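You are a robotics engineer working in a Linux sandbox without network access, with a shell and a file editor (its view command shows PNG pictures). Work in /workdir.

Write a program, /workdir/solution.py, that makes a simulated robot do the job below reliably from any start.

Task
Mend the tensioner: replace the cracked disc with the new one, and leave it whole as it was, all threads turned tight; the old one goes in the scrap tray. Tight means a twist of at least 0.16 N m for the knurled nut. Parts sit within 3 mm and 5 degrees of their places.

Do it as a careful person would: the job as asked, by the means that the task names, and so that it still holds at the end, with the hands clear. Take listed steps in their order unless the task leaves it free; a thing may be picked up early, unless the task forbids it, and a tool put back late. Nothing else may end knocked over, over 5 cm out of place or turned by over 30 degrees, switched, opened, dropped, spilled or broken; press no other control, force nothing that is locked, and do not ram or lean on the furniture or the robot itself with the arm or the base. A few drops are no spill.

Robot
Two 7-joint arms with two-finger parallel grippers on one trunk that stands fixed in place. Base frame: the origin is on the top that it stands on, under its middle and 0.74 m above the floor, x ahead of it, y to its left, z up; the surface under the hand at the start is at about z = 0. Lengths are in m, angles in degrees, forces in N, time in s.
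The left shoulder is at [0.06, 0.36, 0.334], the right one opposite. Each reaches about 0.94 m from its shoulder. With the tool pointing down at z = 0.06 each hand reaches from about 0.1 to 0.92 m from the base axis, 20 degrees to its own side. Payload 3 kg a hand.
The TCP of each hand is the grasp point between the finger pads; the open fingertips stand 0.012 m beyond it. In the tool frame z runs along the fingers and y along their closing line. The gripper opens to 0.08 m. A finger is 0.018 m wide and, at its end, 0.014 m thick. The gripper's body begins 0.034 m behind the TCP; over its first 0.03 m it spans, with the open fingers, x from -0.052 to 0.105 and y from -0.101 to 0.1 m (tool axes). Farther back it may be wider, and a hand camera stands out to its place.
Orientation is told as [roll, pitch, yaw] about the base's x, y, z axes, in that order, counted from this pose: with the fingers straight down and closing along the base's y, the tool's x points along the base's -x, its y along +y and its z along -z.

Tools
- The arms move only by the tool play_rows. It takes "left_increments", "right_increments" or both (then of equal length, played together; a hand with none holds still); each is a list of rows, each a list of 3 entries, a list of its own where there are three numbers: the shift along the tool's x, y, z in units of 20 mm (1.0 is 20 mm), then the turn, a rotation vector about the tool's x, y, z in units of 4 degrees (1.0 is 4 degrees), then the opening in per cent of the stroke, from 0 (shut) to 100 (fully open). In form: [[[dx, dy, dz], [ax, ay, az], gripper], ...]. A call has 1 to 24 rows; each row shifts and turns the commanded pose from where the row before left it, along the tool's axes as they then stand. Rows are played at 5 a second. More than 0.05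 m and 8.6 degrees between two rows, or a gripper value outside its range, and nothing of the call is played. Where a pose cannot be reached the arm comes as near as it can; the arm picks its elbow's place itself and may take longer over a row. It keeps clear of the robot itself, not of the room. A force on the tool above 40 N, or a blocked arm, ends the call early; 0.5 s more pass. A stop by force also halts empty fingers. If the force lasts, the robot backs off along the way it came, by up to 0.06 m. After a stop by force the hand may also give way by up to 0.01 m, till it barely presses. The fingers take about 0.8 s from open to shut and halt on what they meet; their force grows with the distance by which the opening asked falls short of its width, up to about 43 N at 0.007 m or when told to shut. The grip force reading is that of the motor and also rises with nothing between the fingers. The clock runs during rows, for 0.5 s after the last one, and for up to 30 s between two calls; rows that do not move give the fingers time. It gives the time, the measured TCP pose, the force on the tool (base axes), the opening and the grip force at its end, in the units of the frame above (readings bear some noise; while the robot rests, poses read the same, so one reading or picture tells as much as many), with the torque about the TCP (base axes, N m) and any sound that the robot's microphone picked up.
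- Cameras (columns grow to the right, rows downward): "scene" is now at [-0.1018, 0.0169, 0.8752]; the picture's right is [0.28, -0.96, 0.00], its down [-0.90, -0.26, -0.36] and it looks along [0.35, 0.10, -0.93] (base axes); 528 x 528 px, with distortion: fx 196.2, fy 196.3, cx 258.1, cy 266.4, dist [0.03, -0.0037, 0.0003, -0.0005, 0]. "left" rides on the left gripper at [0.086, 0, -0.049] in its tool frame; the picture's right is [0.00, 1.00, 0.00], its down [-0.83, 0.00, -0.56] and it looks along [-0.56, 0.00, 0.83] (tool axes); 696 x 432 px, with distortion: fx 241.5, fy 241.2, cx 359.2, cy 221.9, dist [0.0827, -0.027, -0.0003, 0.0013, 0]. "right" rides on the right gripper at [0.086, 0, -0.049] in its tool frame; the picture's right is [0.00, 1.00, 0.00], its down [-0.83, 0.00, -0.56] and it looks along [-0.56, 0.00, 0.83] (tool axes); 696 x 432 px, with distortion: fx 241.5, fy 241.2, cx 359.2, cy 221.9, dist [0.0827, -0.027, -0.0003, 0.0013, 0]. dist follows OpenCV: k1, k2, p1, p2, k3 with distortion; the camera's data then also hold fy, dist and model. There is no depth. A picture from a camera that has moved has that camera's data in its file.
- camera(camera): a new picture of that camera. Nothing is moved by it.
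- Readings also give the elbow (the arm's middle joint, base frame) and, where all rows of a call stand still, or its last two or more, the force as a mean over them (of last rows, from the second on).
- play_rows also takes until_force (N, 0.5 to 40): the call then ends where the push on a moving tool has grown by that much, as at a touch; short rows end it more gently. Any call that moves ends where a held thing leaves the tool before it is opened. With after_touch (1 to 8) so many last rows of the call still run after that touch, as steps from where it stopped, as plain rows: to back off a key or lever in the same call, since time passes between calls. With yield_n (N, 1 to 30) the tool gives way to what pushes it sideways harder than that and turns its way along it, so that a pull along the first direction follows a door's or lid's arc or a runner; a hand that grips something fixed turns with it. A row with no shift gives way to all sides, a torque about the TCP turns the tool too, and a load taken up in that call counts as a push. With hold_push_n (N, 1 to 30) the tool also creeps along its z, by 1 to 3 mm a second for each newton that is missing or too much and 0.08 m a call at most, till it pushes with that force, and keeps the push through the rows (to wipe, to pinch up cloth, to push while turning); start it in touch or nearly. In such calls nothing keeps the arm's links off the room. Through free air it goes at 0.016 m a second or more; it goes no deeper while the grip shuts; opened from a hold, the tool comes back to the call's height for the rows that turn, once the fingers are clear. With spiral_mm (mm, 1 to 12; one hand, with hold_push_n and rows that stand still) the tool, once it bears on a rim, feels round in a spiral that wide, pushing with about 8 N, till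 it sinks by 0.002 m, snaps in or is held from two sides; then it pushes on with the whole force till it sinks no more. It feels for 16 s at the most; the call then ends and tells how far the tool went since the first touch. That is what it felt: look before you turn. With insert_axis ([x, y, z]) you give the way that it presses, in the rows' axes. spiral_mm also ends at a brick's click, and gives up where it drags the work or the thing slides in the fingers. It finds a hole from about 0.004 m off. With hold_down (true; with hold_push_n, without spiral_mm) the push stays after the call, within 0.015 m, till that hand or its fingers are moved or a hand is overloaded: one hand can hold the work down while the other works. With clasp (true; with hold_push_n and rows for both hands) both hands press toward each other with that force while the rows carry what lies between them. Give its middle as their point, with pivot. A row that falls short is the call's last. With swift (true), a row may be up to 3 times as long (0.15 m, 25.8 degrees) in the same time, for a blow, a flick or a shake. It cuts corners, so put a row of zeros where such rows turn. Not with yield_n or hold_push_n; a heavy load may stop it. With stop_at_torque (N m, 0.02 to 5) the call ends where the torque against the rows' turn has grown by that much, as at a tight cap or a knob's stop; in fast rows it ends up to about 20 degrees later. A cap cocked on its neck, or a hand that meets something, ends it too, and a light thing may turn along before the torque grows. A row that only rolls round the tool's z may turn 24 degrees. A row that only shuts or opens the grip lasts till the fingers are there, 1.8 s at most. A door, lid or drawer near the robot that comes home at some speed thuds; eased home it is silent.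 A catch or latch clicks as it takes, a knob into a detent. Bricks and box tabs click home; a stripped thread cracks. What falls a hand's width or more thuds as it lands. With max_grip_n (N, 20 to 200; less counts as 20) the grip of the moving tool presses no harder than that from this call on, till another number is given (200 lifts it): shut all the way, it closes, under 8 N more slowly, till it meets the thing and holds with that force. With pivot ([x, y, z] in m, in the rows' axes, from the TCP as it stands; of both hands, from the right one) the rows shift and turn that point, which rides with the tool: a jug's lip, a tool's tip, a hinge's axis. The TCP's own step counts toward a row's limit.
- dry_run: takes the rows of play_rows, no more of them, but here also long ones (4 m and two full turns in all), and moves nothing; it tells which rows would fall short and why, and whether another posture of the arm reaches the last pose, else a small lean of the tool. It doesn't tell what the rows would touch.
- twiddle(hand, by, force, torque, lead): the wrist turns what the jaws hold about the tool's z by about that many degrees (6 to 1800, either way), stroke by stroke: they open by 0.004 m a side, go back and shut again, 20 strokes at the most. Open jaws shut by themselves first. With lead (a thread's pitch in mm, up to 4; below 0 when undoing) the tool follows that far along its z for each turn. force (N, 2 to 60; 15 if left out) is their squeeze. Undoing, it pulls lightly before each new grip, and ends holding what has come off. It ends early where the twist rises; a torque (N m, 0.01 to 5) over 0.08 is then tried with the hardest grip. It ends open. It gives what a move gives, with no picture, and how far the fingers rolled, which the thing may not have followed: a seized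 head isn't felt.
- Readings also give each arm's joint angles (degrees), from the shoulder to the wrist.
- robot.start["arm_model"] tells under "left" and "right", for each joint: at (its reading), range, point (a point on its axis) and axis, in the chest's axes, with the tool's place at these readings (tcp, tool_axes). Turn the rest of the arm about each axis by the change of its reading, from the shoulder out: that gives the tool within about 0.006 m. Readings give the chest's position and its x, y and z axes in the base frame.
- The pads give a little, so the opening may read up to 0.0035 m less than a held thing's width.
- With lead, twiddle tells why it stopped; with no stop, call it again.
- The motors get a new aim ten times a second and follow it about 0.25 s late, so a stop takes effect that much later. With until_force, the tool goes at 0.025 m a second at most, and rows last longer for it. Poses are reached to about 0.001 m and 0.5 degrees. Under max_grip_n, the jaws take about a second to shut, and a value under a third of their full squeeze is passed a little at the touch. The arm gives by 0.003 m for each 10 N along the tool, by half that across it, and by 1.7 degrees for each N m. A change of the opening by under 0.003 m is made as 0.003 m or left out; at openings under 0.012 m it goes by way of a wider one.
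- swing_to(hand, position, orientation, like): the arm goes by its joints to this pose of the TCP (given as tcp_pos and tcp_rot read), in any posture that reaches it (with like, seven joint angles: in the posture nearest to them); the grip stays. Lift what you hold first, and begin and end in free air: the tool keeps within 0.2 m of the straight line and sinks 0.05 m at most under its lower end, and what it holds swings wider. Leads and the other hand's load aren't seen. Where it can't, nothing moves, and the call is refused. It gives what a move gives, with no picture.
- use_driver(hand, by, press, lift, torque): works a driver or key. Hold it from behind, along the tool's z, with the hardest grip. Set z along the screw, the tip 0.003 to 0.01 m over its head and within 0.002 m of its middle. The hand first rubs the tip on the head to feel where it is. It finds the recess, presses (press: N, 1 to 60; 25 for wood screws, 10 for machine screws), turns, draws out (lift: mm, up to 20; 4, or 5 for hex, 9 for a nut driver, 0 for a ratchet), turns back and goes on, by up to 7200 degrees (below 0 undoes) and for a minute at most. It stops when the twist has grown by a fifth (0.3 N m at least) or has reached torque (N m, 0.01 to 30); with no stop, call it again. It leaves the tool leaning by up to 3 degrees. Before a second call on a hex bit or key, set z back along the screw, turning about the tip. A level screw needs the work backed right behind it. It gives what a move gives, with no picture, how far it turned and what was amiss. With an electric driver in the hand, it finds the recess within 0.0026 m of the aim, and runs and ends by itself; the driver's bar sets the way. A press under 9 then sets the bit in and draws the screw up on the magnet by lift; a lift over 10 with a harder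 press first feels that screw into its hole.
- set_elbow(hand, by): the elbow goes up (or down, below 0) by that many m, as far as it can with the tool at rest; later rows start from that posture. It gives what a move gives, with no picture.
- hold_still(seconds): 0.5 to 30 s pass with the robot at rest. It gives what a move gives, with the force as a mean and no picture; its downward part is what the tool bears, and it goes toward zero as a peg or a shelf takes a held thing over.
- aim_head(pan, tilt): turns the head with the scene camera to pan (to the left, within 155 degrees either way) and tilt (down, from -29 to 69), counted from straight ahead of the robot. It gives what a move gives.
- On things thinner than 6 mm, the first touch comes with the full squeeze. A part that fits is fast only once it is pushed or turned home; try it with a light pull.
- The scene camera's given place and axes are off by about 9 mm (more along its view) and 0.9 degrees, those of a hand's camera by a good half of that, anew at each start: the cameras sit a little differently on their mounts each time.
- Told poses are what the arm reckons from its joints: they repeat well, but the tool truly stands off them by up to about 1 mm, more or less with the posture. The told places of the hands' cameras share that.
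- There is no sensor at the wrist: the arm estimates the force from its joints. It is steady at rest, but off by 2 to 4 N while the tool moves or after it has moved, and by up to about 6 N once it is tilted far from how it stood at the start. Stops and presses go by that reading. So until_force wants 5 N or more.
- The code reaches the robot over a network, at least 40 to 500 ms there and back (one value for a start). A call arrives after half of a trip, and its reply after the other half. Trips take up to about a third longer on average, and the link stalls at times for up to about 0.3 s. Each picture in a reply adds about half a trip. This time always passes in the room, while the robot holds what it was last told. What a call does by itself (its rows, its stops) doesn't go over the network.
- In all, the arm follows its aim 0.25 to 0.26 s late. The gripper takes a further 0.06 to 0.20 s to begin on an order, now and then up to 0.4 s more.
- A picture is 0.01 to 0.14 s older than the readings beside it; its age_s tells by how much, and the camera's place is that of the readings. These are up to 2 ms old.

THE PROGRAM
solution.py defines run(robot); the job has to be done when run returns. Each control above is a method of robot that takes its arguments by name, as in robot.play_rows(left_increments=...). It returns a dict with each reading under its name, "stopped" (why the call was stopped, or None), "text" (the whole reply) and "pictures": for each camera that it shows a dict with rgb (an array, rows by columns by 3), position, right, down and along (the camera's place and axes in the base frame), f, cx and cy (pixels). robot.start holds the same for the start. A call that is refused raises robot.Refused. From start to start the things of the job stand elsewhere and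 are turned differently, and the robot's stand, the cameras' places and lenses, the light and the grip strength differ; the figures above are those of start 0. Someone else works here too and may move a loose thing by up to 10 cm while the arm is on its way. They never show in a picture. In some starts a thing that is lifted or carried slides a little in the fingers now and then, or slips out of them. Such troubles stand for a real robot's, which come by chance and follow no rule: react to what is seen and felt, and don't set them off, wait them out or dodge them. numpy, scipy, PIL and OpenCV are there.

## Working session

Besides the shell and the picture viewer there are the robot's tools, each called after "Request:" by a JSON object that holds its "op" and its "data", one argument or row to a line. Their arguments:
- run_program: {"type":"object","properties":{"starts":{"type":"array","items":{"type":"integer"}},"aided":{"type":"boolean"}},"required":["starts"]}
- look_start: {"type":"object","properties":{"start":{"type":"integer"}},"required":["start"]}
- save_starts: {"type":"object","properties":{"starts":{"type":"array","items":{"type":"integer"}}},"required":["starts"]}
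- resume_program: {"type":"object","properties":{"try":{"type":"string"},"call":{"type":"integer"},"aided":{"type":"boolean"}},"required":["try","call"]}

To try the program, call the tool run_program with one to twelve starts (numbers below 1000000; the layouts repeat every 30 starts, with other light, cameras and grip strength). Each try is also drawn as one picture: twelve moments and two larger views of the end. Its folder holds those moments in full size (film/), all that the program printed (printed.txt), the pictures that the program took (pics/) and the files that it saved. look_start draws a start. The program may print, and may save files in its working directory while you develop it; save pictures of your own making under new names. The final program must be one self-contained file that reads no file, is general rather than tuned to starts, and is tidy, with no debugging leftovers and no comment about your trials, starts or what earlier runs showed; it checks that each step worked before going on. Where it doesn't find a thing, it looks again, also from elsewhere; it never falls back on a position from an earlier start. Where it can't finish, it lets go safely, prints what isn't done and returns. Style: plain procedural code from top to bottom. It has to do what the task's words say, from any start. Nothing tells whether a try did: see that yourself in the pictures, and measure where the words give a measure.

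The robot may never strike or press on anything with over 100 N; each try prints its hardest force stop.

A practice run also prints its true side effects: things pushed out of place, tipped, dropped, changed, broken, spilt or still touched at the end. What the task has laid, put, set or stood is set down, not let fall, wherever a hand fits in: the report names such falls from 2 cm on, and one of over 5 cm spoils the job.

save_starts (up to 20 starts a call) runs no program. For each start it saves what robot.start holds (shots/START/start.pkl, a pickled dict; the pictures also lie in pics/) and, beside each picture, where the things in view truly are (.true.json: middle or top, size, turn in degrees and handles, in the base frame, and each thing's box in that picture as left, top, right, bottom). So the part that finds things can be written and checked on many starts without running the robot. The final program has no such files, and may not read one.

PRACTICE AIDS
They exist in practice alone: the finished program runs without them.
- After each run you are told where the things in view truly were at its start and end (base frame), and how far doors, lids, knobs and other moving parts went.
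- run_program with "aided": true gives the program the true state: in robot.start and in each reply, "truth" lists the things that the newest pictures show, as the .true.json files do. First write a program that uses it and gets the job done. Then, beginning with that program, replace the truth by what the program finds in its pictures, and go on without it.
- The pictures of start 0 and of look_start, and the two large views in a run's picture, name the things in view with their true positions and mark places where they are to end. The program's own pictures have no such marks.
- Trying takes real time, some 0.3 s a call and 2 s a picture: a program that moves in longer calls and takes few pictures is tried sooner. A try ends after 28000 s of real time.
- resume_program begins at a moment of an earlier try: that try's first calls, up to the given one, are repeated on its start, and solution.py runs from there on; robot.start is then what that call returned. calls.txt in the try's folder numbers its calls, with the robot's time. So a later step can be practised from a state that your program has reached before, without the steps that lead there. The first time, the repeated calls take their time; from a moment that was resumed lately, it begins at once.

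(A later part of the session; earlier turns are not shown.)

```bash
    there, left_on = read_post(job, look(arm), name)
    if there and left_on is None:
        return True
    feel(arm, gripped_at)  # what lay under the part has come along with it
    return False


def pick(job, name, goal):
    for _ in range(6):
        foot = locate(job, name, goal)
        if (take_from_post if name in job.on_post else take_loose)(job, name, foot):
            job.on_post.discard(name)
            job.places.pop(name, None)
            rise(job.arm)
            return
        release(job.arm, name)
        rise(job.arm)
    raise Trouble('could not take hold of the ' + name)


def set_down(job, name, foot):
    """Lower the held part from over this place till it touches, and let go; True if it is then seen to lie there."""
    arm, pos = job.arm, foot + UP * PARTS[name].grip
    move(arm, pos + UP * 0.035, step=0.025)
    if feel(arm, pos + UP * 0.008, 0.005):
        feel(arm, pos - UP * 0.003, 0.0015)
    note(arm, 'set down ' + name)  # DEBUG
    release(arm, name)
    rise(arm, pos[2] + 0.06)
    seen = find_part(job, look(arm), name)
    job.places[name] = foot if seen is None else seen
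    return seen is not None and apart(seen, foot) < 0.02


def park(job, name):
    spot = free_spot(job, name)
    hover(job, name, spot)
    set_down(job, name, spot)
    return True


def scrap(job, name):
    for _ in range(4):
        middle = at(job.slabs['tray'], SLABS['tray'].floor)
        hover(job, name, middle)
        place = find_slab(look(job.arm), job.arm.table, 'tray')
        if place is None:
            find_again(job, 'tray')
            continue
        job.slabs['tray'] = place
        if apart(place, middle) < 0.008:
            move(job.arm, at(place, CARRY_HEIGHT))
            return set_down(job, name, at(place, middle[2]))
    raise Trouble('the scrap tray could not be made out')


def put_on_post(job, name):
    """Slide the held part down the post and let go; True if it is then seen to sit where it should."""
    arm, part = job.arm, PARTS[name]
    seat = THREAD_START if name == 'nut' else part.home
    for attempt in range(4):
        view, _ = see_post(job, name)
        held = read_grip(view, name)
        if held is None or np.degrees(tilt(held).magnitude()) > 8:
            return not park(job, name)
        level = tilt(held).inv() if np.degrees(tilt(held).magnitude()) > 2 else Rotation.identity()
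        tcp_from_foot = level.apply(view.tcp - held[:3])
        roll, pitch, _ = (level * Rotation.from_euler('xyz', arm.ang, degrees=True)).as_euler('xyz', degrees=True)
        above = at(job.slabs['base'], POST_TOP + 0.004) + tcp_from_foot
        move(arm, above, (roll, pitch, arm.ang[2]), step=0.015)
        settle(arm, above)
        note(arm, 'above post')  # DEBUG
        feel(arm, at(arm.pos, seat - 0.002 + tcp_from_foot[2]))
        foot = reading(arm, 'tcp_pos')[2] - tcp_from_foot[2]
        note(arm, 'pressed %s to %.4f' % (name, foot))  # DEBUG
        if foot < min(seat + 0.012, POST_TOP - 0.004) or (attempt == 3 and foot < POST_TOP - 0.008):
            release(arm, name)
            job.on_post.add(name)
            move(arm, at(arm.pos, CARRY_HEIGHT), (0, 0, arm.ang[2]), step=0.03)
            foot = see_post(job, name)[1]
            return foot is not None and foot < seat + 0.002
        move(arm, at(arm.pos, above[2]), step=0.012)
        move(arm, at(arm.pos, CARRY_HEIGHT), (0, 0, arm.ang[2]))
    return not park(job, name)


def transfer(job, name, deliver, slab):
    """Take the part from wherever it is and deliver it at or beside that flat thing, beginning anew if it gets away."""
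    for _ in range(8):
        try:
            pick(job, name, job.slabs[slab])
            if deliver(job, name):
                return
        except Slipped:
            job.on_post.discard(name)
            job.places.pop(name, None)
            if apart(job.arm.pos, job.slabs['base']) < 0.015:
                job.on_post.add(name)
            else:
                job.places[name] = at(job.arm.pos, floor_at(job, job.arm.pos))
            release(job.arm, name)
    raise Trouble('the %s could not be brought to its place' % name)


def tighten(job):
    """Run the nut down in long strokes till it is nearly home, then turn it tight by feel."""
    nut = PARTS['nut']
    torques = [0.22, 0.22, 0.19, 0.19]
    for _ in range(8):
        foot = locate(job, 'nut', job.slabs['base'])
        arm = job.arm
        if 'nut' not in job.on_post or foot[2] > THREAD_START + 0.002:
            transfer(job, 'nut', put_on_post, 'base')
            continue
        to_go = (min(foot[2], THREAD_START) - nut.home) / PITCH * 360
        tight = False
        if not reach_for(arm, 'nut', foot):
            pass
        elif to_go > 450:
            turn_nut(arm, foot[2], 180 - to_go)
        elif torques:
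            roll_to(arm, np.mean(wrist_range(arm)))
            receive(arm, job.robot.twiddle(hand=arm.hand, by=480, force=15, torque=torques.pop(0), lead=1000 * PITCH))
            note(arm, 'twiddled')  # DEBUG
            follow_reading(arm)
            tight = 'rose to the torque' in arm.reply['text']
        release(arm, 'nut')
        move(arm, at(arm.pos, CARRY_HEIGHT), (0, 0, arm.ang[2]), step=0.03)
        if tight:
            foot = see_post(job, 'nut')[1]
            if foot is not None and foot < nut.home + 0.0015:
                return
    raise Trouble('the nut could not be turned tight')


def check_scrap(job):
    foot = locate(job, 'cracked disc', job.slabs['tray'])
    if outside('tray', job.slabs['tray'], foot) > -0.015:
        transfer(job, 'cracked disc', scrap, 'tray')


def let_go(job):
    """Put down what the hand holds, on the table if it can get there, and open the fingers."""
    arm = job.arm
    try:
        if arm.held:
            park(job, arm.held)
    except (Trouble, Slipped, job.robot.Refused):
        name, arm.held = arm.held, None
        if name:
            feel(arm, at(arm.pos, PARTS[name].grip), 0.003)
    set_gap(arm, min(reading(arm, 'width') + 0.01, 0.08))


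def run(robot):
    job = SimpleNamespace(robot=robot, arms=[new_arm(robot, 'left'), new_arm(robot, 'right')], arm=None,
                          slabs={}, walls=np.zeros((0, 4)), places={}, on_post={'cracked disc', 'weight', 'nut'})
    for arm in job.arms:
        move(arm, at(arm.pos, 0.35), (0, 0, 0))
    for arm in sorted(job.arms, key=lambda arm: -arm.side * arm.pos[1]):
        stow(arm)

    undone = ['take the nut off', 'take the weight off', 'put the cracked disc in the scrap tray',
              'fit the new disc', 'fit the weight', 'fit the nut', 'turn the nut tight', 'check the scrap tray']
    try:
        for arm in job.arms:
            use_arm(job, arm)
            calibrate(job)
        for name, deliver, slab in (('nut', park, 'base'), ('weight', park, 'base'), ('cracked disc', scrap, 'tray'),
                                    ('new disc', put_on_post, 'base'), ('weight', put_on_post, 'base'),
                                    ('nut', put_on_post, 'base')):
            transfer(job, name, deliver, slab)
            undone.pop(0)
        tighten(job)
        undone.pop(0)
        check_scrap(job)
        print('The tensioner is mended, its nut is tight, and the cracked disc lies in the scrap tray.')
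    except (Trouble, robot.Refused) as trouble:
        print('Stopped: %s. Not done: %s.' % (trouble, '; '.join(undone)))
        let_go(job)
    stow(job.arm)
E
cat > dbg.py <<'E'


import pickle, time
T0 = time.time()
COUNT = [0]
def note(arm, tag):
    r = arm.reply
    ex = [l[:130] for l in r['text'].split('\n') if l and not l.startswith(('left_', 'right_', 'left j', 'right j', 'chest', 'head', 'clock'))]
    print('%s %s t%.0f/%.0f' % (arm.hand[0], tag, r['clock'], time.time() - T0), np.round(reading(arm, 'tcp_pos') * 1000, 1).tolist(), reading(arm, 'tcp_rot').tolist(), 'w', reading(arm, 'width'), reading(arm, 'grasp_force'), 'F', reading(arm, 'force').tolist(), ex or '')
def dump(arm, picture):
    COUNT[0] += 1
    print('  v%02d t%.0f' % (COUNT[0], arm.reply['clock']), np.round(reading(arm, 'tcp_pos') * 1000).tolist(), round(reading(arm, 'tcp_rot')[2]))
    d = dict(pictures={arm.hand: picture}, truth=arm.reply.get('truth'), hand=arm.hand, fix=arm.fix, table=arm.table, held=arm.held, reading={k: v for k, v in arm.reply.items() if k not in ('pictures', 'truth')})
    pickle.dump(d, open('v%02d_view.pkl' % COUNT[0], 'wb'))
E
cat > build.sh <<'E'
#!/bin/bash
cd /workdir
if [ "$1" = final ]; then grep -v '# DEBUG' main.py > solution.py; else cat main.py dbg.py > solution.py; fi
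python3 -m py_compile solution.py && wc -l solution.py
E
chmod +x build.sh && ./build.sh
python3 - <<'E'
s=open('/workdir/tl.py').read()
s=s.replace("""for f in ('head.py','consts.py','sight.py','find.py'):
    exec(open('/workdir/'+f).read())""","""exec(open('/workdir/main.py').read())
def new_view(picture, tcp, fix):
    return SimpleNamespace(picture=picture, tcp=tcp, fix=fix, rgb=cv2.GaussianBlur(picture['rgb'].astype(np.float32), (0, 0), 0.7))""")
open('/workdir/tl.py','w').write(s)
E
cat > tmp/t12.py <<'E'
exec(open('/workdir/tl.py').read())
FIX=pickle.load(open('tmp/fix.pkl','rb'))
N={'nut':'nut','weight':'weight','old':'cracked disc','new':'new disc'}
NAME = {'nut':'knurled nut', 'weight':'brass weight', 'cracked disc':'cracked disc', 'new disc':'disc'}
for s in (5,7,9):
    v,T,d=getv(vf(f'014_start{s}',2),FIX[s])
    job=SimpleNamespace(arm=SimpleNamespace(table=None),slabs={},walls=None,places={},arms=[SimpleNamespace(shoulder=np.array([0.06,0.36*k])) for k in (1,-1)])
    read_table(job,v); find_part(job,v,'new disc'); find_part(job,v,'nut');find_part(job,v,'weight')
    t=time.time(); job.places['nut']=free_spot(job,'nut'); print(job.places['nut'],free_spot(job,'weight'),time.time()-t)
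    for f in sorted(glob.glob(f'runs/014_start{s}/v*.pkl'))[3:]:
        tag=f.split('/')[-1][4:-4].split('_')
        if 'lostscene' in tag or 'cal' in tag: continue
        v,T,d=getv(f,FIX[s]); n=N.get(tag[0],'nut')
        if 'tensioner base' not in T: continue
        b=np.array(T['tensioner base']['centre'])
        if apart(v.tcp,b)<0.006 and v.tcp[2]>0.12:
            job.slabs['base'][:2]=b[:2]+[0.003,-0.002]
            c=T.get(NAME[n],{}).get('centre',[0,0,0])
            print(s,f.split('/')[-1][:-4],b[:2]*1000,'true foot %.4f'%(c[2]-PARTS[n].height/2),end=' '); t=time.time()
            read_post(job,v,n)
print(time.time()-t)
E
python3 tmp/t12.py 2>&1 | sed -z 's/\n      foot/ foot/g' | cut -c1-170
```

```text
992 solution.py
   slab base 0.90 [0.12 0.1  1.62]
   slab board 0.89 [ 0.23 -0.14  2.92]
   slab tray 0.72 [0.24 0.26 1.38]
   find new disc 16 0.85 [ 205.4 -139.6    8. ]
   find nut 16 0.63 [103.5 113.2  15. ]
   find weight 16 0.55 None
[0.28 0.11 0.  ] [0.28 0.03 0.  ] 0.26250362396240234
5 v04_stack [114. 105.] true foot 0.0730    post nut 0.89 [114.8 105.6] 0.073 bare 0.69 home 0.89 foot 0.0731
5 v10_nut_held [114. 105.] true foot 0.1120    post nut 0.76 [114.6 105.6] None bare 0.76 home 0.54
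5 v19_weight_hover [114. 105.] true foot 0.0560    post weight 0.78 [114.3 105.2] 0.056 bare 0.67 home 0.78 foot 0.0560
5 v21_weight_held [114. 105.] true foot 0.1090    post weight 0.69 [114.5 105.9] None bare 0.69 home 0.62
5 v24_old_hover [114. 105.] true foot 0.0455    post cracked disc 0.79 [114.7 105.9] 0.045 bare 0.52 home 0.79 foot 0.0451
5 v26_old_held [114. 105.] true foot 0.1115    post cracked disc 0.33 [112.2 103.1] None bare 0.33 home 0.29
   slab base 0.81 [0.34 0.07 0.77]
   slab board 0.84 [ 0.29 -0.12  1.62]
   slab tray 0.66 [0.29 0.27 1.75]
   find new disc 30 0.82 [300.2 -69.5   8. ]
   find nut 30 0.71 [368.3  74.9  15. ]
   find weight 30 0.55 None
[0.19 0.03 0.  ] [ 0.14 -0.03  0.  ] 0.2495279312133789
7 v04_stack [336.  68.] true foot 0.0730    post nut 0.88 [336.1  68.2] 0.073 bare 0.69 home 0.88 foot 0.0732
7 v10_nut_held [336.  68.] true foot 0.1110    post nut 0.81 [336.1  67.9] None bare 0.81 home 0.61
7 v21_weight_held [336.  68.] true foot 0.1090    post weight 0.79 [335.9  67.9] None bare 0.79 home 0.68
7 v30_old_hover [336.  68.] true foot 0.0455    post cracked disc 0.76 [336.3  67.9] 0.045 bare 0.49 home 0.76 foot 0.0452
7 v32_old_held [336.  68.] true foot 0.1105    post cracked disc 0.63 [335.2  68. ] None bare 0.63 home 0.51
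   slab base 0.90 [ 0.13 -0.06  1.76]
   slab board 0.77 [ 0.23 -0.25  1.62]
   slab tray 0.73 [0.23 0.14 1.38]
   find new disc 22 1.00 [ 257.4 -181.3    8. ]
   find nut 22 0.78 [124.7 -67.2  15. ]
   find weight 22 0.55 None
[ 0.29 -0.06  0.  ] [0.32 0.02 0.  ] 0.264284610748291
9 v04_stack [132. -62.] true foot 0.0730    post nut 0.85 [132.5 -61.8] 0.073 bare 0.42 home 0.85 foot 0.0731
9 v10_nut_held [132. -62.] true foot 0.1110    post nut 0.76 [132.6 -62.2] None bare 0.76 home 0.54
9 v19_weight_hover [132. -62.] true foot 0.0560    post weight 0.75 [132.4 -62. ] 0.056 bare 0.68 home 0.75 foot 0.0558
9 v21_weight_held [132. -62.] true foot 0.0560    post weight 0.69 [132.  -62.3] 0.056 bare 0.45 home 0.69 foot 0.0557
9 v22_weight_lost [132. -62.] true foot 0.0560    post weight 0.71 [132.  -62.3] 0.056 bare 0.47 home 0.71 foot 0.0557
9 v24_weight_hover [132. -62.] true foot 0.0560    post weight 0.72 [132.2 -62.4] 0.056 bare 0.62 home 0.72 foot 0.0556
9 v26_weight_held [132. -62.] true foot 0.1090    post weight 0.71 [132.7 -62.1] None bare 0.71 home 0.65
9 v35_old_hover [132. -62.] true foot 0.0455    post cracked disc 0.67 [132.3 -62.1] 0.045 bare 0.41 home 0.67 foot 0.0452
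9 v37_old_held [132. -62.] true foot 0.0455    post cracked disc 0.64 [132.2 -62.4] 0.045 bare 0.53 home 0.64 foot 0.0452
9 v38_old_lost [132. -62.] true foot 0.0455    post cracked disc 0.66 [132.3 -62.4] 0.045 bare 0.53 home 0.66 foot 0.0452
9 v40_old_hover [132. -62.] true foot 0.0455    post cracked disc 0.72 [132.5 -62.5] 0.045 bare 0.45 home 0.72 foot 0.0451
9 v42_old_held [132. -62.] true foot 0.1105    post cracked disc 0.58 [131.5 -62.2] None bare 0.58 home 0.39
9 v55_new_post [132. -62.] true foot 0.1105    post new disc 0.63 [132.2 -64.1] None bare 0.63 home 0.49
9 v56_new_fitted [132. -62.] true foot 0.0455    post new disc 0.71 [132.1 -63.1] 0.045 bare 0.44 home 0.71 foot 0.0452
9 v63_weight_lost [132. -62.] true foot 0.0560    post weight 0.75 [132.5 -62.8] 0.056 bare 0.44 home 0.75 foot 0.0560
9 v65_weight_hover [132. -62.] true foot 0.0560    post weight 0.77 [132.3 -62.7] 0.056 bare 0.46 home 0.77 foot 0.0560
9 v67_weight_held [132. -62.] true foot 0.1090    post weight 0.64 [132.3 -63. ] None bare 0.64 home 0.47
9 v68_weight_post [132. -62.] true foot 0.1090    post weight 0.67 [132.1 -62.8] None bare 0.67 home 0.49
9 v69_weight_fitted [132. -63.] true foot 0.0560    post weight 0.78 [131.7 -62.5] 0.056 bare 0.65 home 0.78 foot 0.0558
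9 v74_nut_lost [132. -63.] true foot 0.0800    post nut 0.82 [132.2 -62.6] 0.0805 bare 0.65 home 0.62 foot 0.0808
9 v76_nut_hover [132. -63.] true foot 0.0800    post nut 0.85 [132.2 -62.6] 0.0805 bare 0.66 home 0.61 foot 0.0807
9 v78_nut_held [131. -67.] true foot 0.1110    post nut 0.74 [131.7 -66.7] None bare 0.74 home 0.54
9 v79_nut_post [131. -67.] true foot 0.1110    post nut 0.71 [131.5 -66.8] None bare 0.71 home 0.53
9 v80_nut_fitted [131. -67.] true foot 0.0800    post nut 0.84 [131.6 -67.2] 0.0805 bare 0.64 home 0.62 foot 0.0805
9 v81_end [131. -67.] true foot 0.0730    post nut 0.79 [131.3 -67.5] 0.073 bare 0.43 home 0.79 foot 0.0732
0.21471548080444336
```

```bash
cd /workdir && cat build.sh && cat dbg.py && sed -n 1,520p main.py
```

```text
#!/bin/bash
cd /workdir
if [ "$1" = final ]; then grep -v '# DEBUG' main.py > solution.py; else cat main.py dbg.py > solution.py; fi
python3 -m py_compile solution.py && wc -l solution.py


import pickle, time
T0 = time.time()
COUNT = [0]
def note(arm, tag):
    r = arm.reply
    ex = [l[:130] for l in r['text'].split('\n') if l and not l.startswith(('left_', 'right_', 'left j', 'right j', 'chest', 'head', 'clock'))]
    print('%s %s t%.0f/%.0f' % (arm.hand[0], tag, r['clock'], time.time() - T0), np.round(reading(arm, 'tcp_pos') * 1000, 1).tolist(), reading(arm, 'tcp_rot').tolist(), 'w', reading(arm, 'width'), reading(arm, 'grasp_force'), 'F', reading(arm, 'force').tolist(), ex or '')
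def dump(arm, picture):
    COUNT[0] += 1
    print('  v%02d t%.0f' % (COUNT[0], arm.reply['clock']), np.round(reading(arm, 'tcp_pos') * 1000).tolist(), round(reading(arm, 'tcp_rot')[2]))
    d = dict(pictures={arm.hand: picture}, truth=arm.reply.get('truth'), hand=arm.hand, fix=arm.fix, table=arm.table, held=arm.held, reading={k: v for k, v in arm.reply.items() if k not in ('pictures', 'truth')})
    pickle.dump(d, open('v%02d_view.pkl' % COUNT[0], 'wb'))
"""Mend the yarn tensioner: take off the nut and the weight, scrap the cracked disc, and build it up with the new one.

Everything is found with the hand cameras. Each is first calibrated on the tensioner itself; after that the round parts
are measured by fitting their outlines to the edges in the picture, afresh before every grip and every insertion.
"""
import math
import re
from collections import namedtuple
from types import SimpleNamespace

import cv2
import numpy as np
from scipy.optimize import least_squares
from scipy.spatial.transform import Rotation

# The round parts: outer radius, height, height at which the outer rim begins, its bevel, radius of the bore,
# the bore's bevel, height of the part's foot when it is home on the post, and height of the TCP over the foot in a grip.
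Part = namedtuple('Part', 'radius height skirt bevel bore mouth home grip')
DISC = Part(0.023, 0.011, 0.0, 0.0012, 0.0052, 0.0006, 0.045, 0.0145)
PARTS = {
    'seat': DISC._replace(bevel=0.0015, home=0.034),
    'cracked disc': DISC,
    'new disc': DISC,
    'weight': Part(0.017, 0.016, 0.0, 0.0011, 0.0052, 0.0008, 0.056, 0.016),
    'nut': Part(0.0139, 0.016, 0.005, 0.001, 0.0043, 0.0, 0.073, 0.0145),
}
SHAFT_RADIUS, SHAFT_TOP, THREAD_RADIUS, POST_TOP = 0.00475, 0.073, 0.004, 0.087
THREAD_START = 0.0805  # height of the nut's foot when it rests on the thread without being screwed on
PITCH = 0.00125

# The flat things: length, width, height of the floor that a part would lie on, and height of the rim.
Slab = namedtuple('Slab', 'length width floor rim')
SLABS = {
    'base': Slab(0.14, 0.09, 0.015, 0.015),
    'board': Slab(0.17, 0.17, 0.008, 0.008),
    'tray': Slab(0.127, 0.107, 0.004, 0.025),
}
LEAFLET_LEAN = 0.56  # how far it leans back for each metre of height

UP = np.array([0.0, 0.0, 1.0])
CAMERA_MOUNT = np.array([0.0, -0.0436, -0.0889])  # from the TCP, in the camera's own axes
MAP_STEP = 0.002
CARRY_HEIGHT = 0.125
SURVEY_PLACES = [(0.28, 0.0, 0.35), (0.22, 0.13, 0.3), (0.22, -0.13, 0.3), (0.34, 0.0, 0.33)]
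SURVEY_PITCH = 22.0

# How far a fit may move a pose: x, y, z and the tilts about x and y.
SIDEWAYS = (0.01, 0.01, 0, 0, 0)
UPRIGHT = (0.01, 0.01, 0.005, 0, 0)
ANY_WAY = (0.01, 0.01, 0.005, 0.06, 0.06)
GOOD_MATCH = 0.55


class Trouble(Exception):
    """A step can't be finished."""


class Slipped(Exception):
    """The part in the fingers has left them."""


# ---------------------------------------------------------------- moving an arm

def axes(angles):
    return Rotation.from_euler('xyz', angles, degrees=True).as_matrix() @ np.diag([-1.0, 1.0, -1.0])


def at(xy, z):
    return np.array([xy[0], xy[1], z], float)


def apart(a, b):
    """The distance between two places, seen from above."""
    return math.hypot(a[0] - b[0], a[1] - b[1])


def reading(arm, name):
    return np.array(arm.reply[arm.hand + '_' + name], float)


def follow_reading(arm, share=1.0):
    """Draw the pose that the arm is thought to be told toward the measured one, keeping count of the wrist's turn."""
    arm.pos = arm.pos + share * (reading(arm, 'tcp_pos') - arm.pos)
    arm.ang = arm.ang + share * ((reading(arm, 'tcp_rot') - arm.ang + 180) % 360 - 180)


def new_arm(robot, hand):
    side = 1 if hand == 'left' else -1
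    arm = SimpleNamespace(robot=robot, hand=hand, side=side, shoulder=np.array([0.06, 0.36 * side]), reply=robot.start,
                          pos=np.zeros(3), ang=np.zeros(3), gap=0.08, held=None, fix=np.zeros(6), table=None)
    follow_reading(arm)
    return arm


def grips(arm, name):
    return abs(reading(arm, 'width') - 2 * PARTS[name].radius + 0.001) < 0.0035


def receive(arm, reply):
    arm.reply = reply
    if arm.held and not grips(arm, arm.held):
        note(arm, 'SLIPPED ' + arm.held)  # DEBUG
        arm.held = None
        follow_reading(arm)
        raise Slipped()


def row(gap, shift=(0, 0, 0), turn=(0, 0, 0)):
    return [[float(v) / 0.02 for v in shift], [float(v) / 4 for v in turn], float(gap) / 0.0008]


def line_rows(pos0, ang0, pos1, ang1, gap, step, turn):
    n = max(1, math.ceil(np.linalg.norm(pos1 - pos0) / step), math.ceil(np.linalg.norm(ang1 - ang0) / turn))
    frames = [axes(ang0 + (ang1 - ang0) * i / n) for i in range(n + 1)]
    return [row(gap, a.T @ (pos1 - pos0) / n, Rotation.from_matrix(a.T @ b).as_rotvec(degrees=True))
            for a, b in zip(frames, frames[1:])]


def roll_rows(by, gap, turn=24.0):
    """Rows that turn the downward hand by so many degrees, anticlockwise from above."""
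    n = max(1, math.ceil(abs(by) / turn - 1e-6))
    return [row(gap, turn=(0, 0, -by / n))] * n


def play(arm, rows, pos, ang, **options):
    """Play rows that end at this pose; True if all of them were carried out."""
    arm.ang = (arm.ang + ang) / 2
    for i in range(0, len(rows), 24):
        receive(arm, arm.robot.play_rows(**{arm.hand + '_increments': rows[i:i + 24]}, **options))
        if arm.reply['stopped'] or 'out of reach' in arm.reply['text']:
            note(arm, 'stop')  # DEBUG
            follow_reading(arm)
            return False
    arm.pos, arm.ang = pos, ang
    return True


def move(arm, pos, ang=None, step=0.045, **options):
    """Move the tool in a straight line; True if it got there."""
    pos, ang = np.array(pos, float), np.array(arm.ang if ang is None else ang, float)
    return play(arm, line_rows(arm.pos, arm.ang, pos, ang, arm.gap, step, 8.0), pos, ang, **options)


def feel(arm, pos, step=0.002):
    """Move slowly and stop at a touch; True if nothing was in the way."""
    return move(arm, pos, step=step, until_force=6)


def roll_to(arm, yaw):
    return play(arm, roll_rows(yaw - arm.ang[2], arm.gap), arm.pos, at(arm.ang, yaw))


def set_gap(arm, gap):
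    arm.gap = gap
    play(arm, [row(gap)], arm.pos, arm.ang)


def rise(arm, z=CARRY_HEIGHT, step=0.03):
    return arm.pos[2] > z - 0.003 or move(arm, at(arm.pos, z), step=step)


def rest(arm):
    receive(arm, arm.robot.hold_still(seconds=0.5))
    follow_reading(arm, 0.5)


def settle(arm, pos):
    """Creep up on a nearby place till the arm reads that it is there."""
    for _ in range(4):
        if np.linalg.norm(reading(arm, 'tcp_pos') - pos) < 0.0005:
            break
        move(arm, pos, step=0.01)
        follow_reading(arm, 0.7)


def way_rows(arm, poses):
    """Long rows, for a dry run, from the present pose through the given ones."""
    rows, pos, ang = [], arm.pos, arm.ang
    for p, a in poses:
        p, a = np.array(p, float), np.array(a, float)
        rows += line_rows(pos, ang, p, a, arm.gap, 0.15, 30.0)
        pos, ang = p, a
    return rows


def rows_in_reach(arm, rows):
    """How many of the rows, from the first on, the arm could follow."""
    short = re.search(r'fall short: row (\d+)', arm.robot.dry_run(**{arm.hand + '_increments': rows})['text'])
    return int(short.group(1)) - 1 if short else len(rows)


def can_reach(arm, poses):
    rows = way_rows(arm, poses)
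    return rows_in_reach(arm, rows) == len(rows)


def wrist_range(arm):
    """The least and the greatest yaw, 240 degrees apart at most, between which the hand can turn where it is."""
    low, high = [arm.ang[2] + way * 10 * max(rows_in_reach(arm, roll_rows(way * 240, arm.gap, 10)) - 1, 0) for way in (-1, 1)]
    half = min(120, (high - low) / 2)
    if half < 30:
        raise Trouble('the wrist has no room to turn over the tensioner')
    middle = np.clip(-arm.side * 60, low + half, high - half)
    return middle - half, middle + half


def stow(arm):
    rise(arm, 0.35, 0.045)
    move(arm, (0.42, arm.side * 0.56, 0.35), (0, 0, 0))


# ---------------------------------------------------------------- measuring round parts in pictures

def look(arm):
    rest(arm)
    picture = arm.robot.camera(camera=arm.hand)['pictures'][arm.hand]
    dump(arm, picture)  # DEBUG
    return SimpleNamespace(picture=picture, tcp=reading(arm, 'tcp_pos'), fix=arm.fix,
                           rgb=cv2.GaussianBlur(picture['rgb'].astype(np.float32), (0, 0), 0.7))


def camera_pose(view):
    """The camera's place and axes, with the correction for how it sits on its mount."""
    frame = np.array([view.picture[axis] for axis in ('right', 'down', 'along')], float).T
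    return view.tcp + frame @ (CAMERA_MOUNT + view.fix[:3]), frame @ Rotation.from_rotvec(view.fix[3:]).as_matrix()


def project(view, points):
    lens = view.picture
    eye, frame = camera_pose(view)
    local = (points - eye) @ frame
    depth = np.maximum(local[..., 2], 1e-3)
    x, y = local[..., 0] / depth, local[..., 1] / depth
    k1, k2, p1, p2, k3 = lens['dist']
    r2 = np.minimum(x * x + y * y, 3.2)
    bulge = 1 + r2 * (k1 + r2 * (k2 + r2 * k3))
    return np.stack([lens['f'] * (x * bulge + 2 * p1 * x * y + p2 * (r2 + 2 * x * x)) + lens['cx'],
                     lens['fy'] * (y * bulge + p1 * (r2 + 2 * y * y) + 2 * p2 * x * y) + lens['cy']], -1)


def sample(view, pixels):
    """The colours at a table of pixels; NaN outside the picture."""
    return cv2.remap(view.rgb, np.clip(pixels, -9, 9999).astype(np.float32), None, cv2.INTER_LINEAR, borderValue=[np.nan] * 4)


def solid(name, foot=0.0, bore_shows=True):
    """A part as (radius, bottom, top, bevel, radius of the bore, the bore's bevel)."""
    part = PARTS[name]
    return part.radius, foot + part.skirt, foot + part.height, part.bevel, part.bore * bore_shows, part.mouth


def stack(name, foot):
    """The solids of the post with what belongs under this part, and the part at that height unless it is None."""
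    feet = [(lower, PARTS[lower].home) for lower in ('seat', 'new disc', 'weight') if PARTS[lower].home < PARTS[name].home]
    feet += [] if foot is None else [(name, foot)]
    solids = [solid(part, z, z + PARTS[part].height > POST_TOP) for part, z in feet]
    for radius, top in ((SHAFT_RADIUS, SHAFT_TOP), (THREAD_RADIUS, POST_TOP)):
        if top > solids[-1][2] + 0.003:
            solids.append((radius, solids[-1][2], top, 0.0005, 0, 0))
    return solids


def own_outline(eye, radius, bottom, top, bevel, bore, mouth):
    """Points and tangents of the edges that the eye sees of one round solid on the z axis."""
    points, tangents = [], []
    rims = [([(radius - bevel, top), (radius, top - bevel), (radius, bottom + bevel), (radius - bevel, bottom)], np.argmax)]
    rims += [([(bore + mouth, top), (bore, top - mouth)], np.argmin)] if bore else []
    for corners, outermost in rims:
        corners = np.array(corners)
        angle = np.linspace(0, 2 * np.pi, int(np.clip(2400 * corners[1, 0], 20, 48)), endpoint=False)
        out = np.c_[np.cos(angle), np.sin(angle), 0 * angle]
        rim = corners[outermost((corners[:, 0] - (out @ eye)[:, None]) / (eye[2] - corners[:, 1]), axis=1)]
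        points.append(out * rim[:, :1] + UP * rim[:, 1:])
        tangents.append(np.cross(UP, out))
    distance = math.hypot(eye[0], eye[1])
    if distance > 2 * radius:
        heights = np.arange(bottom + bevel + 0.001, top - bevel, 0.003)
        for side in (-1, 1):
            angle = math.atan2(eye[1], eye[0]) + side * math.acos(radius / distance)
            points.append(radius * np.array([math.cos(angle), math.sin(angle), 0]) + UP * heights[:, None])
            tangents.append(np.tile(UP, (len(heights), 1)))
    return np.vstack(points), np.vstack(tangents)


def outline(eye, solids):
    """The same for solids that are listed from the bottom up, less what the upper ones hide of the lower."""
    outlines = []
    for i, one in enumerate(solids):
        points, tangents = own_outline(eye, *one)
        rays = (eye - points)[:, :2] / (eye[2] - points[:, 2:])
        nearest = -(points[:, :2] * rays).sum(1) / (rays ** 2).sum(1)
        seen = np.ones(len(points), bool)
        for radius, bottom, top, *_ in solids[i + 1:]:
            climb = np.clip(nearest, bottom - points[:, 2], top - points[:, 2])
            seen &= np.linalg.norm(points[:, :2] + rays * climb[:, None], axis=1) > radius + 0.0005
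        outlines.append((points[seen], tangents[seen]))
    return [np.vstack(column) for column in zip(*outlines)]


def upright(foot):
    """A pose is the place of a thing's foot followed by its tilts about x and y."""
    return np.r_[foot, 0.0, 0.0]


def tilt(pose):
    return Rotation.from_rotvec(at(pose[3:], 0))


def placed(points, pose):
    return tilt(pose).apply(points) + pose[:3]


def seen_outline(view, solids, pose):
    """The outline's points in the thing's own axes, their pixels, and the outline's normals in the picture."""
    points, tangents = outline(tilt(pose).inv().apply(camera_pose(view)[0] - pose[:3]), solids)
    pixels = project(view, placed(points, pose))
    along = project(view, placed(points + 1e-4 * tangents, pose)) - pixels
    return points, pixels, along[:, ::-1] * [1, -1] / (np.linalg.norm(along, axis=1, keepdims=True) + 1e-9)


def find_edges(view, solids, pose, reach):
    """For each point of the outline, the edge that the picture shows within so many pixels of it."""
    points, pixels, normals = seen_outline(view, solids, pose)
    offsets = np.arange(-reach - 0.5, reach + 0.51, 0.5)
    across = normals[:, None]
    lines = [pixels[:, None] + offsets[:, None] * across + k * across[..., ::-1] * [1, -1] for k in (-1, 0, 1)]
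    steps = np.mean([sample(view, line + across / 2) - sample(view, line - across / 2) for line in lines], axis=0)
    sharpness = np.nan_to_num(np.linalg.norm(steps, axis=2))
    before, here, after = sharpness[:, :-2], sharpness[:, 1:-1], sharpness[:, 2:]
    peaks = np.where((here > before) & (here >= after), here, 0)
    best = np.arange(len(points)), np.argmax(peaks * np.exp(-(offsets[1:-1] / reach) ** 2), axis=1)
    bend = np.minimum(before[best] - 2 * here[best] + after[best], -1e-6)
    shift = offsets[1:-1][best[1]] + np.clip(0.25 * (before[best] - after[best]) / bend, -0.25, 0.25)
    return SimpleNamespace(view=view, points=points, normals=normals, pixels=pixels + shift[:, None] * normals,
                           weights=np.clip((peaks[best] - 1.5) / 6, 0, 1))


def misfit(edges, pose):
    return ((project(edges.view, placed(edges.points, pose)) - edges.pixels) * edges.normals).sum(1)


def match(view, solids, pose):
    """The share of the outline along which the picture shows an edge."""
    edges = find_edges(view, solids, pose, 2.5)
    return float(np.mean((np.abs(misfit(edges, pose)) < 1) * np.minimum(3 * edges.weights, 1)))


def refine(view, solids, pose, slack):
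    """Fit the pose to the edges near the outline."""
    slack, change = np.array(slack, float), np.zeros(5)
    for reach in (4, 3, 2):
        edges = find_edges(view, solids, pose + change * slack, reach)
        change = least_squares(lambda c: np.r_[misfit(edges, pose + c * slack) * edges.weights, 0.5 * c],
                               change, loss='soft_l1', f_scale=0.4, max_nfev=12).x
    return pose + change * slack


def best_shift(view, solids, pose, reach):
    """Slide the outline sideways, by up to reach, to where it lies on the most edges."""
    points, _, normals = seen_outline(view, solids, pose)
    steps = np.arange(-reach, reach + 1e-6, 0.001)
    shifts = np.array([(x, y, 0) for x in steps for y in steps])
    pixels = project(view, placed(points, pose) + shifts[:, None])
    sharpness = np.nan_to_num(np.linalg.norm(sample(view, pixels + normals) - sample(view, pixels - normals), axis=2))
    return pose + upright(shifts[np.argmax((sharpness / (sharpness + 20)).mean(1))])


def search(view, solids, foot, reach, slack, depth=0.0):
    """The best match and its pose, within reach sideways and within depth along the line of sight."""
    sight = camera_pose(view)[0] - foot - UP * solids[-1][1]
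    starts = [upright(foot + d * sight / np.linalg.norm(sight)) for d in np.arange(-depth, depth + 1e-6, 0.003)]
    poses = [refine(view, solids, best_shift(view, solids, start, reach), slack) for start in starts]
    return max(((match(view, solids, pose), pose) for pose in poses), key=lambda fit: fit[0])


def fit_mount(views, solids, poses):
    """The correction of the camera's mount under which all views agree on one place of the thing, and that place."""
    scale = np.array([0.005] * 3 + [0.01] * 3 + [0.005] * 2)
    values = np.r_[views[0].fix, np.mean(poses, axis=0)[:2]] / scale

    def adopt(trial):
        for view in views:
            view.fix = (trial * scale)[:6]
        return upright(at((trial * scale)[6:], 0))

    def errors(trial):
        pose = adopt(trial)
        return np.concatenate([misfit(edges, pose) * edges.weights for edges in found] + [0.5 * trial[:6]])

    for reach in (3, 2.5, 2):
        found = [find_edges(view, solids, pose, reach) for view, pose in zip(views, poses)]
        values = least_squares(errors, values, loss='soft_l1', f_scale=0.4).x
        poses = [adopt(values)] * len(views)
    return views[0].fix, poses[0]


# ---------------------------------------------------------------- finding things on the table

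def top_view(view, z, step):
    """A grid over the table at height z, and the logarithm of the colours seen there."""
    grid = np.stack(np.meshgrid(np.arange(0.03, 0.72, step), np.arange(-0.56, 0.56, step), [z], indexing='ij'), -1)[:, :, 0]
    return grid, np.log(sample(view, project(view, grid)) + 6)


def table_colour(view):
    grid, colours = top_view(view, 0.0, 0.008)
    return np.nanmedian(colours[(grid[..., 0] < 0.41) & (np.abs(grid[..., 1]) < 0.4)], axis=0)


def tints(colours, table):
    """How much redder and how much yellower than the table these colours are."""
    colours = np.nan_to_num(colours - table)
    return colours[..., 0] - colours[..., 1], colours[..., 1] - colours[..., 2]


def ramp(values, low, high):
    return np.clip((values - low) / (high - low), 0, 1).astype(np.float32)


def slab_axes(angle):
    return np.array([[math.cos(angle), math.sin(angle)], [-math.sin(angle), math.cos(angle)]])


def outside(name, place, points):
    """How far points lie outside the flat thing at (x, y, angle); below zero, inside it."""
    local = np.abs((np.asarray(points)[..., :2] - place[:2]) @ slab_axes(place[2]).T)
    return (local - np.array(SLABS[name][:2]) / 2).max(-1)


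def find_slab(view, table, name):
    """The place (x, y, angle) of the red base, the wooden board or the tray's rim with bare table round it, or None."""
    grid, colours = top_view(view, SLABS[name].rim, MAP_STEP)
    red, yellow = tints(colours, table)
    unwanted = ramp(red + yellow, 0.07, 0.15)
    if name == 'base':
        wanted, band, margin = ramp(red, 0.15, 0.45) * ramp(yellow, 0.35, 0.2), (-0.02, 0), (0.002, 0.02)
    elif name == 'board':
        wanted, band, margin = ramp(yellow, 0.1, 0.25) * (red < 0.45), (-0.04, 0), (0.002, 0.02)
    else:
        sharp = ramp(np.nan_to_num(np.hypot(*np.gradient(colours.mean(2)))), 0.02, 0.12)
        wanted, band, margin = sharp * ramp(red + yellow, 0.4, 0.2), (-0.004, 0.003), (0.014, 0.024)
        unwanted = np.maximum(unwanted, sharp)
    offsets = np.stack(np.meshgrid(*[np.arange(-75, 76) * MAP_STEP] * 2, indexing='ij'), -1)

    def best_at(angle):
        distance = outside(name, np.array([0, 0, angle]), offsets)
        on, around = [(low < distance) & (distance < high) for low, high in (band, margin)]
        score = cv2.filter2D(wanted, -1, on / on.sum()) - cv2.filter2D(unwanted, -1, around / around.sum())
        cell = np.unravel_index(np.argmax(score), score.shape)
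        return float(score[cell]), (*grid[cell][:2], angle)

    rough = max(best_at(angle) for angle in np.radians(np.arange(0, 180, 6)))[1][2]
    score, place = max(best_at(rough + change) for change in np.radians(np.arange(-4, 5)))
    print('   slab', name, '%.2f' % score, np.round(place, 3))  # DEBUG
    return np.array(place) if score > 0.35 else None


def find_walls(view, table, slabs):
    """Points (x, y, radius, top) on the leaflet and on whatever else is large, coloured and none of the flat things."""
    grid, colours = top_view(view, 0.0, MAP_STEP)
    wall = sum(tints(cv2.GaussianBlur(colours, (0, 0), 1), table)) > 0.1
    for name, place in slabs.items():
        wall &= outside(name, place, grid) > 0.014
    wall = cv2.morphologyEx(wall.astype(np.uint8), cv2.MORPH_CLOSE, np.ones((5, 5)))
    wall = cv2.morphologyEx(wall, cv2.MORPH_OPEN, np.ones((29, 29))) > 0
    top = np.minimum(0.02 + np.cumsum(wall, axis=0) * MAP_STEP / LEAFLET_LEAN, 0.28)
    return np.dstack([grid[..., :2], np.full(wall.shape, 0.008), top])[::6, ::6][wall[::6, ::6]]


def find_bores(view):
    """Points, a part's height over the table, that are darker than a ring all round them; the darkest first."""
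    grid, colours = top_view(view, 0.016, 0.001)
    grey = cv2.blur(np.nan_to_num(colours.mean(2), nan=0.0), (4, 4))
    ring = cv2.circle(np.zeros((19, 19), np.uint8), (9, 9), 9, 1)
    depth = np.where(grey > 1, cv2.erode(grey, ring) - grey, 0)
    peaks = (depth > 0.08) & (depth == cv2.dilate(depth, np.ones((15, 15))))
    return grid[peaks][np.argsort(-depth[peaks])]


def has_colour(view, table, name, pose):
    """Whether the top face is brass for the weight, yellowed and ringed for the cracked disc, and else plain."""
    angle = np.linspace(0, 2 * np.pi, 24, endpoint=False)
    rings = [placed(np.c_[r * np.cos(angle), r * np.sin(angle), np.full(24, PARTS[name].height)], pose)
             for r in np.array([0.48, 0.66, 0.84]) * PARTS[name].radius]
    inner, middle, outer = np.median(np.log(np.nan_to_num(sample(view, project(view, np.array(rings)))) + 6), axis=1)
    red, yellow = tints(outer, table)
    wear = yellow + (inner + outer - 2 * middle)[2] / 2
    if name == 'weight':
        return yellow > 0.35
    if name == 'cracked disc':
        return yellow < 0.35 and wear > 0.16
    return red < 0.2 and yellow < 0.16 and (name == 'nut' or wear <= 0.16)


def floor_at(job, xy):
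    return max([0.0] + [SLABS[name].floor for name, place in job.slabs.items() if outside(name, place, xy) < 0.002])


def find_part(job, view, name):
    """The foot of a part that lies loose anywhere in the view, or None."""
    eye = camera_pose(view)[0]
    spots = [spot for spot in find_bores(view) if not (np.linalg.norm(job.walls[:, :2] - spot[:2], axis=1) < 0.01).any()]
    best, found = GOOD_MATCH, None
    for spot in spots[:20]:
        floor = floor_at(job, spot)
        foot = at(eye + (spot - eye) * (eye[2] - floor - PARTS[name].height) / (eye[2] - spot[2]), floor)
        fits = {other: search(view, [solid(other)], foot, 0.002, SIDEWAYS) for other in (name, 'nut', 'new disc')}
        score, pose = fits[name]
        if score > best and score >= max(fit[0] for fit in fits.values()) and has_colour(view, job.arm.table, name, pose):
            best, found = score, pose[:3]
    print('   find', name, len(spots), '%.2f' % best, found if found is None else np.round(found * 1000, 1))  # DEBUG
    return found


def read_post(job, view, name):
    """Measure the post anew. Tells whether it is there, and the height of the part's foot if that sits on it."""
    feet = [None, *np.arange(PARTS[name].home, POST_TOP, 0.0015)]
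    fits = [(*search(view, stack(name, foot), at(job.slabs['base'], 0), 0.01, SIDEWAYS), foot) for foot in feet]
    score, pose, foot = max(fits, key=lambda fit: fit[0])
    print('   post', name, '%.2f' % score, np.round(pose[:2] * 1000, 1), foot and round(foot, 4), 'bare %.2f home %.2f' % (fits[0][0], fits[1][0]))  # DEBUG
```

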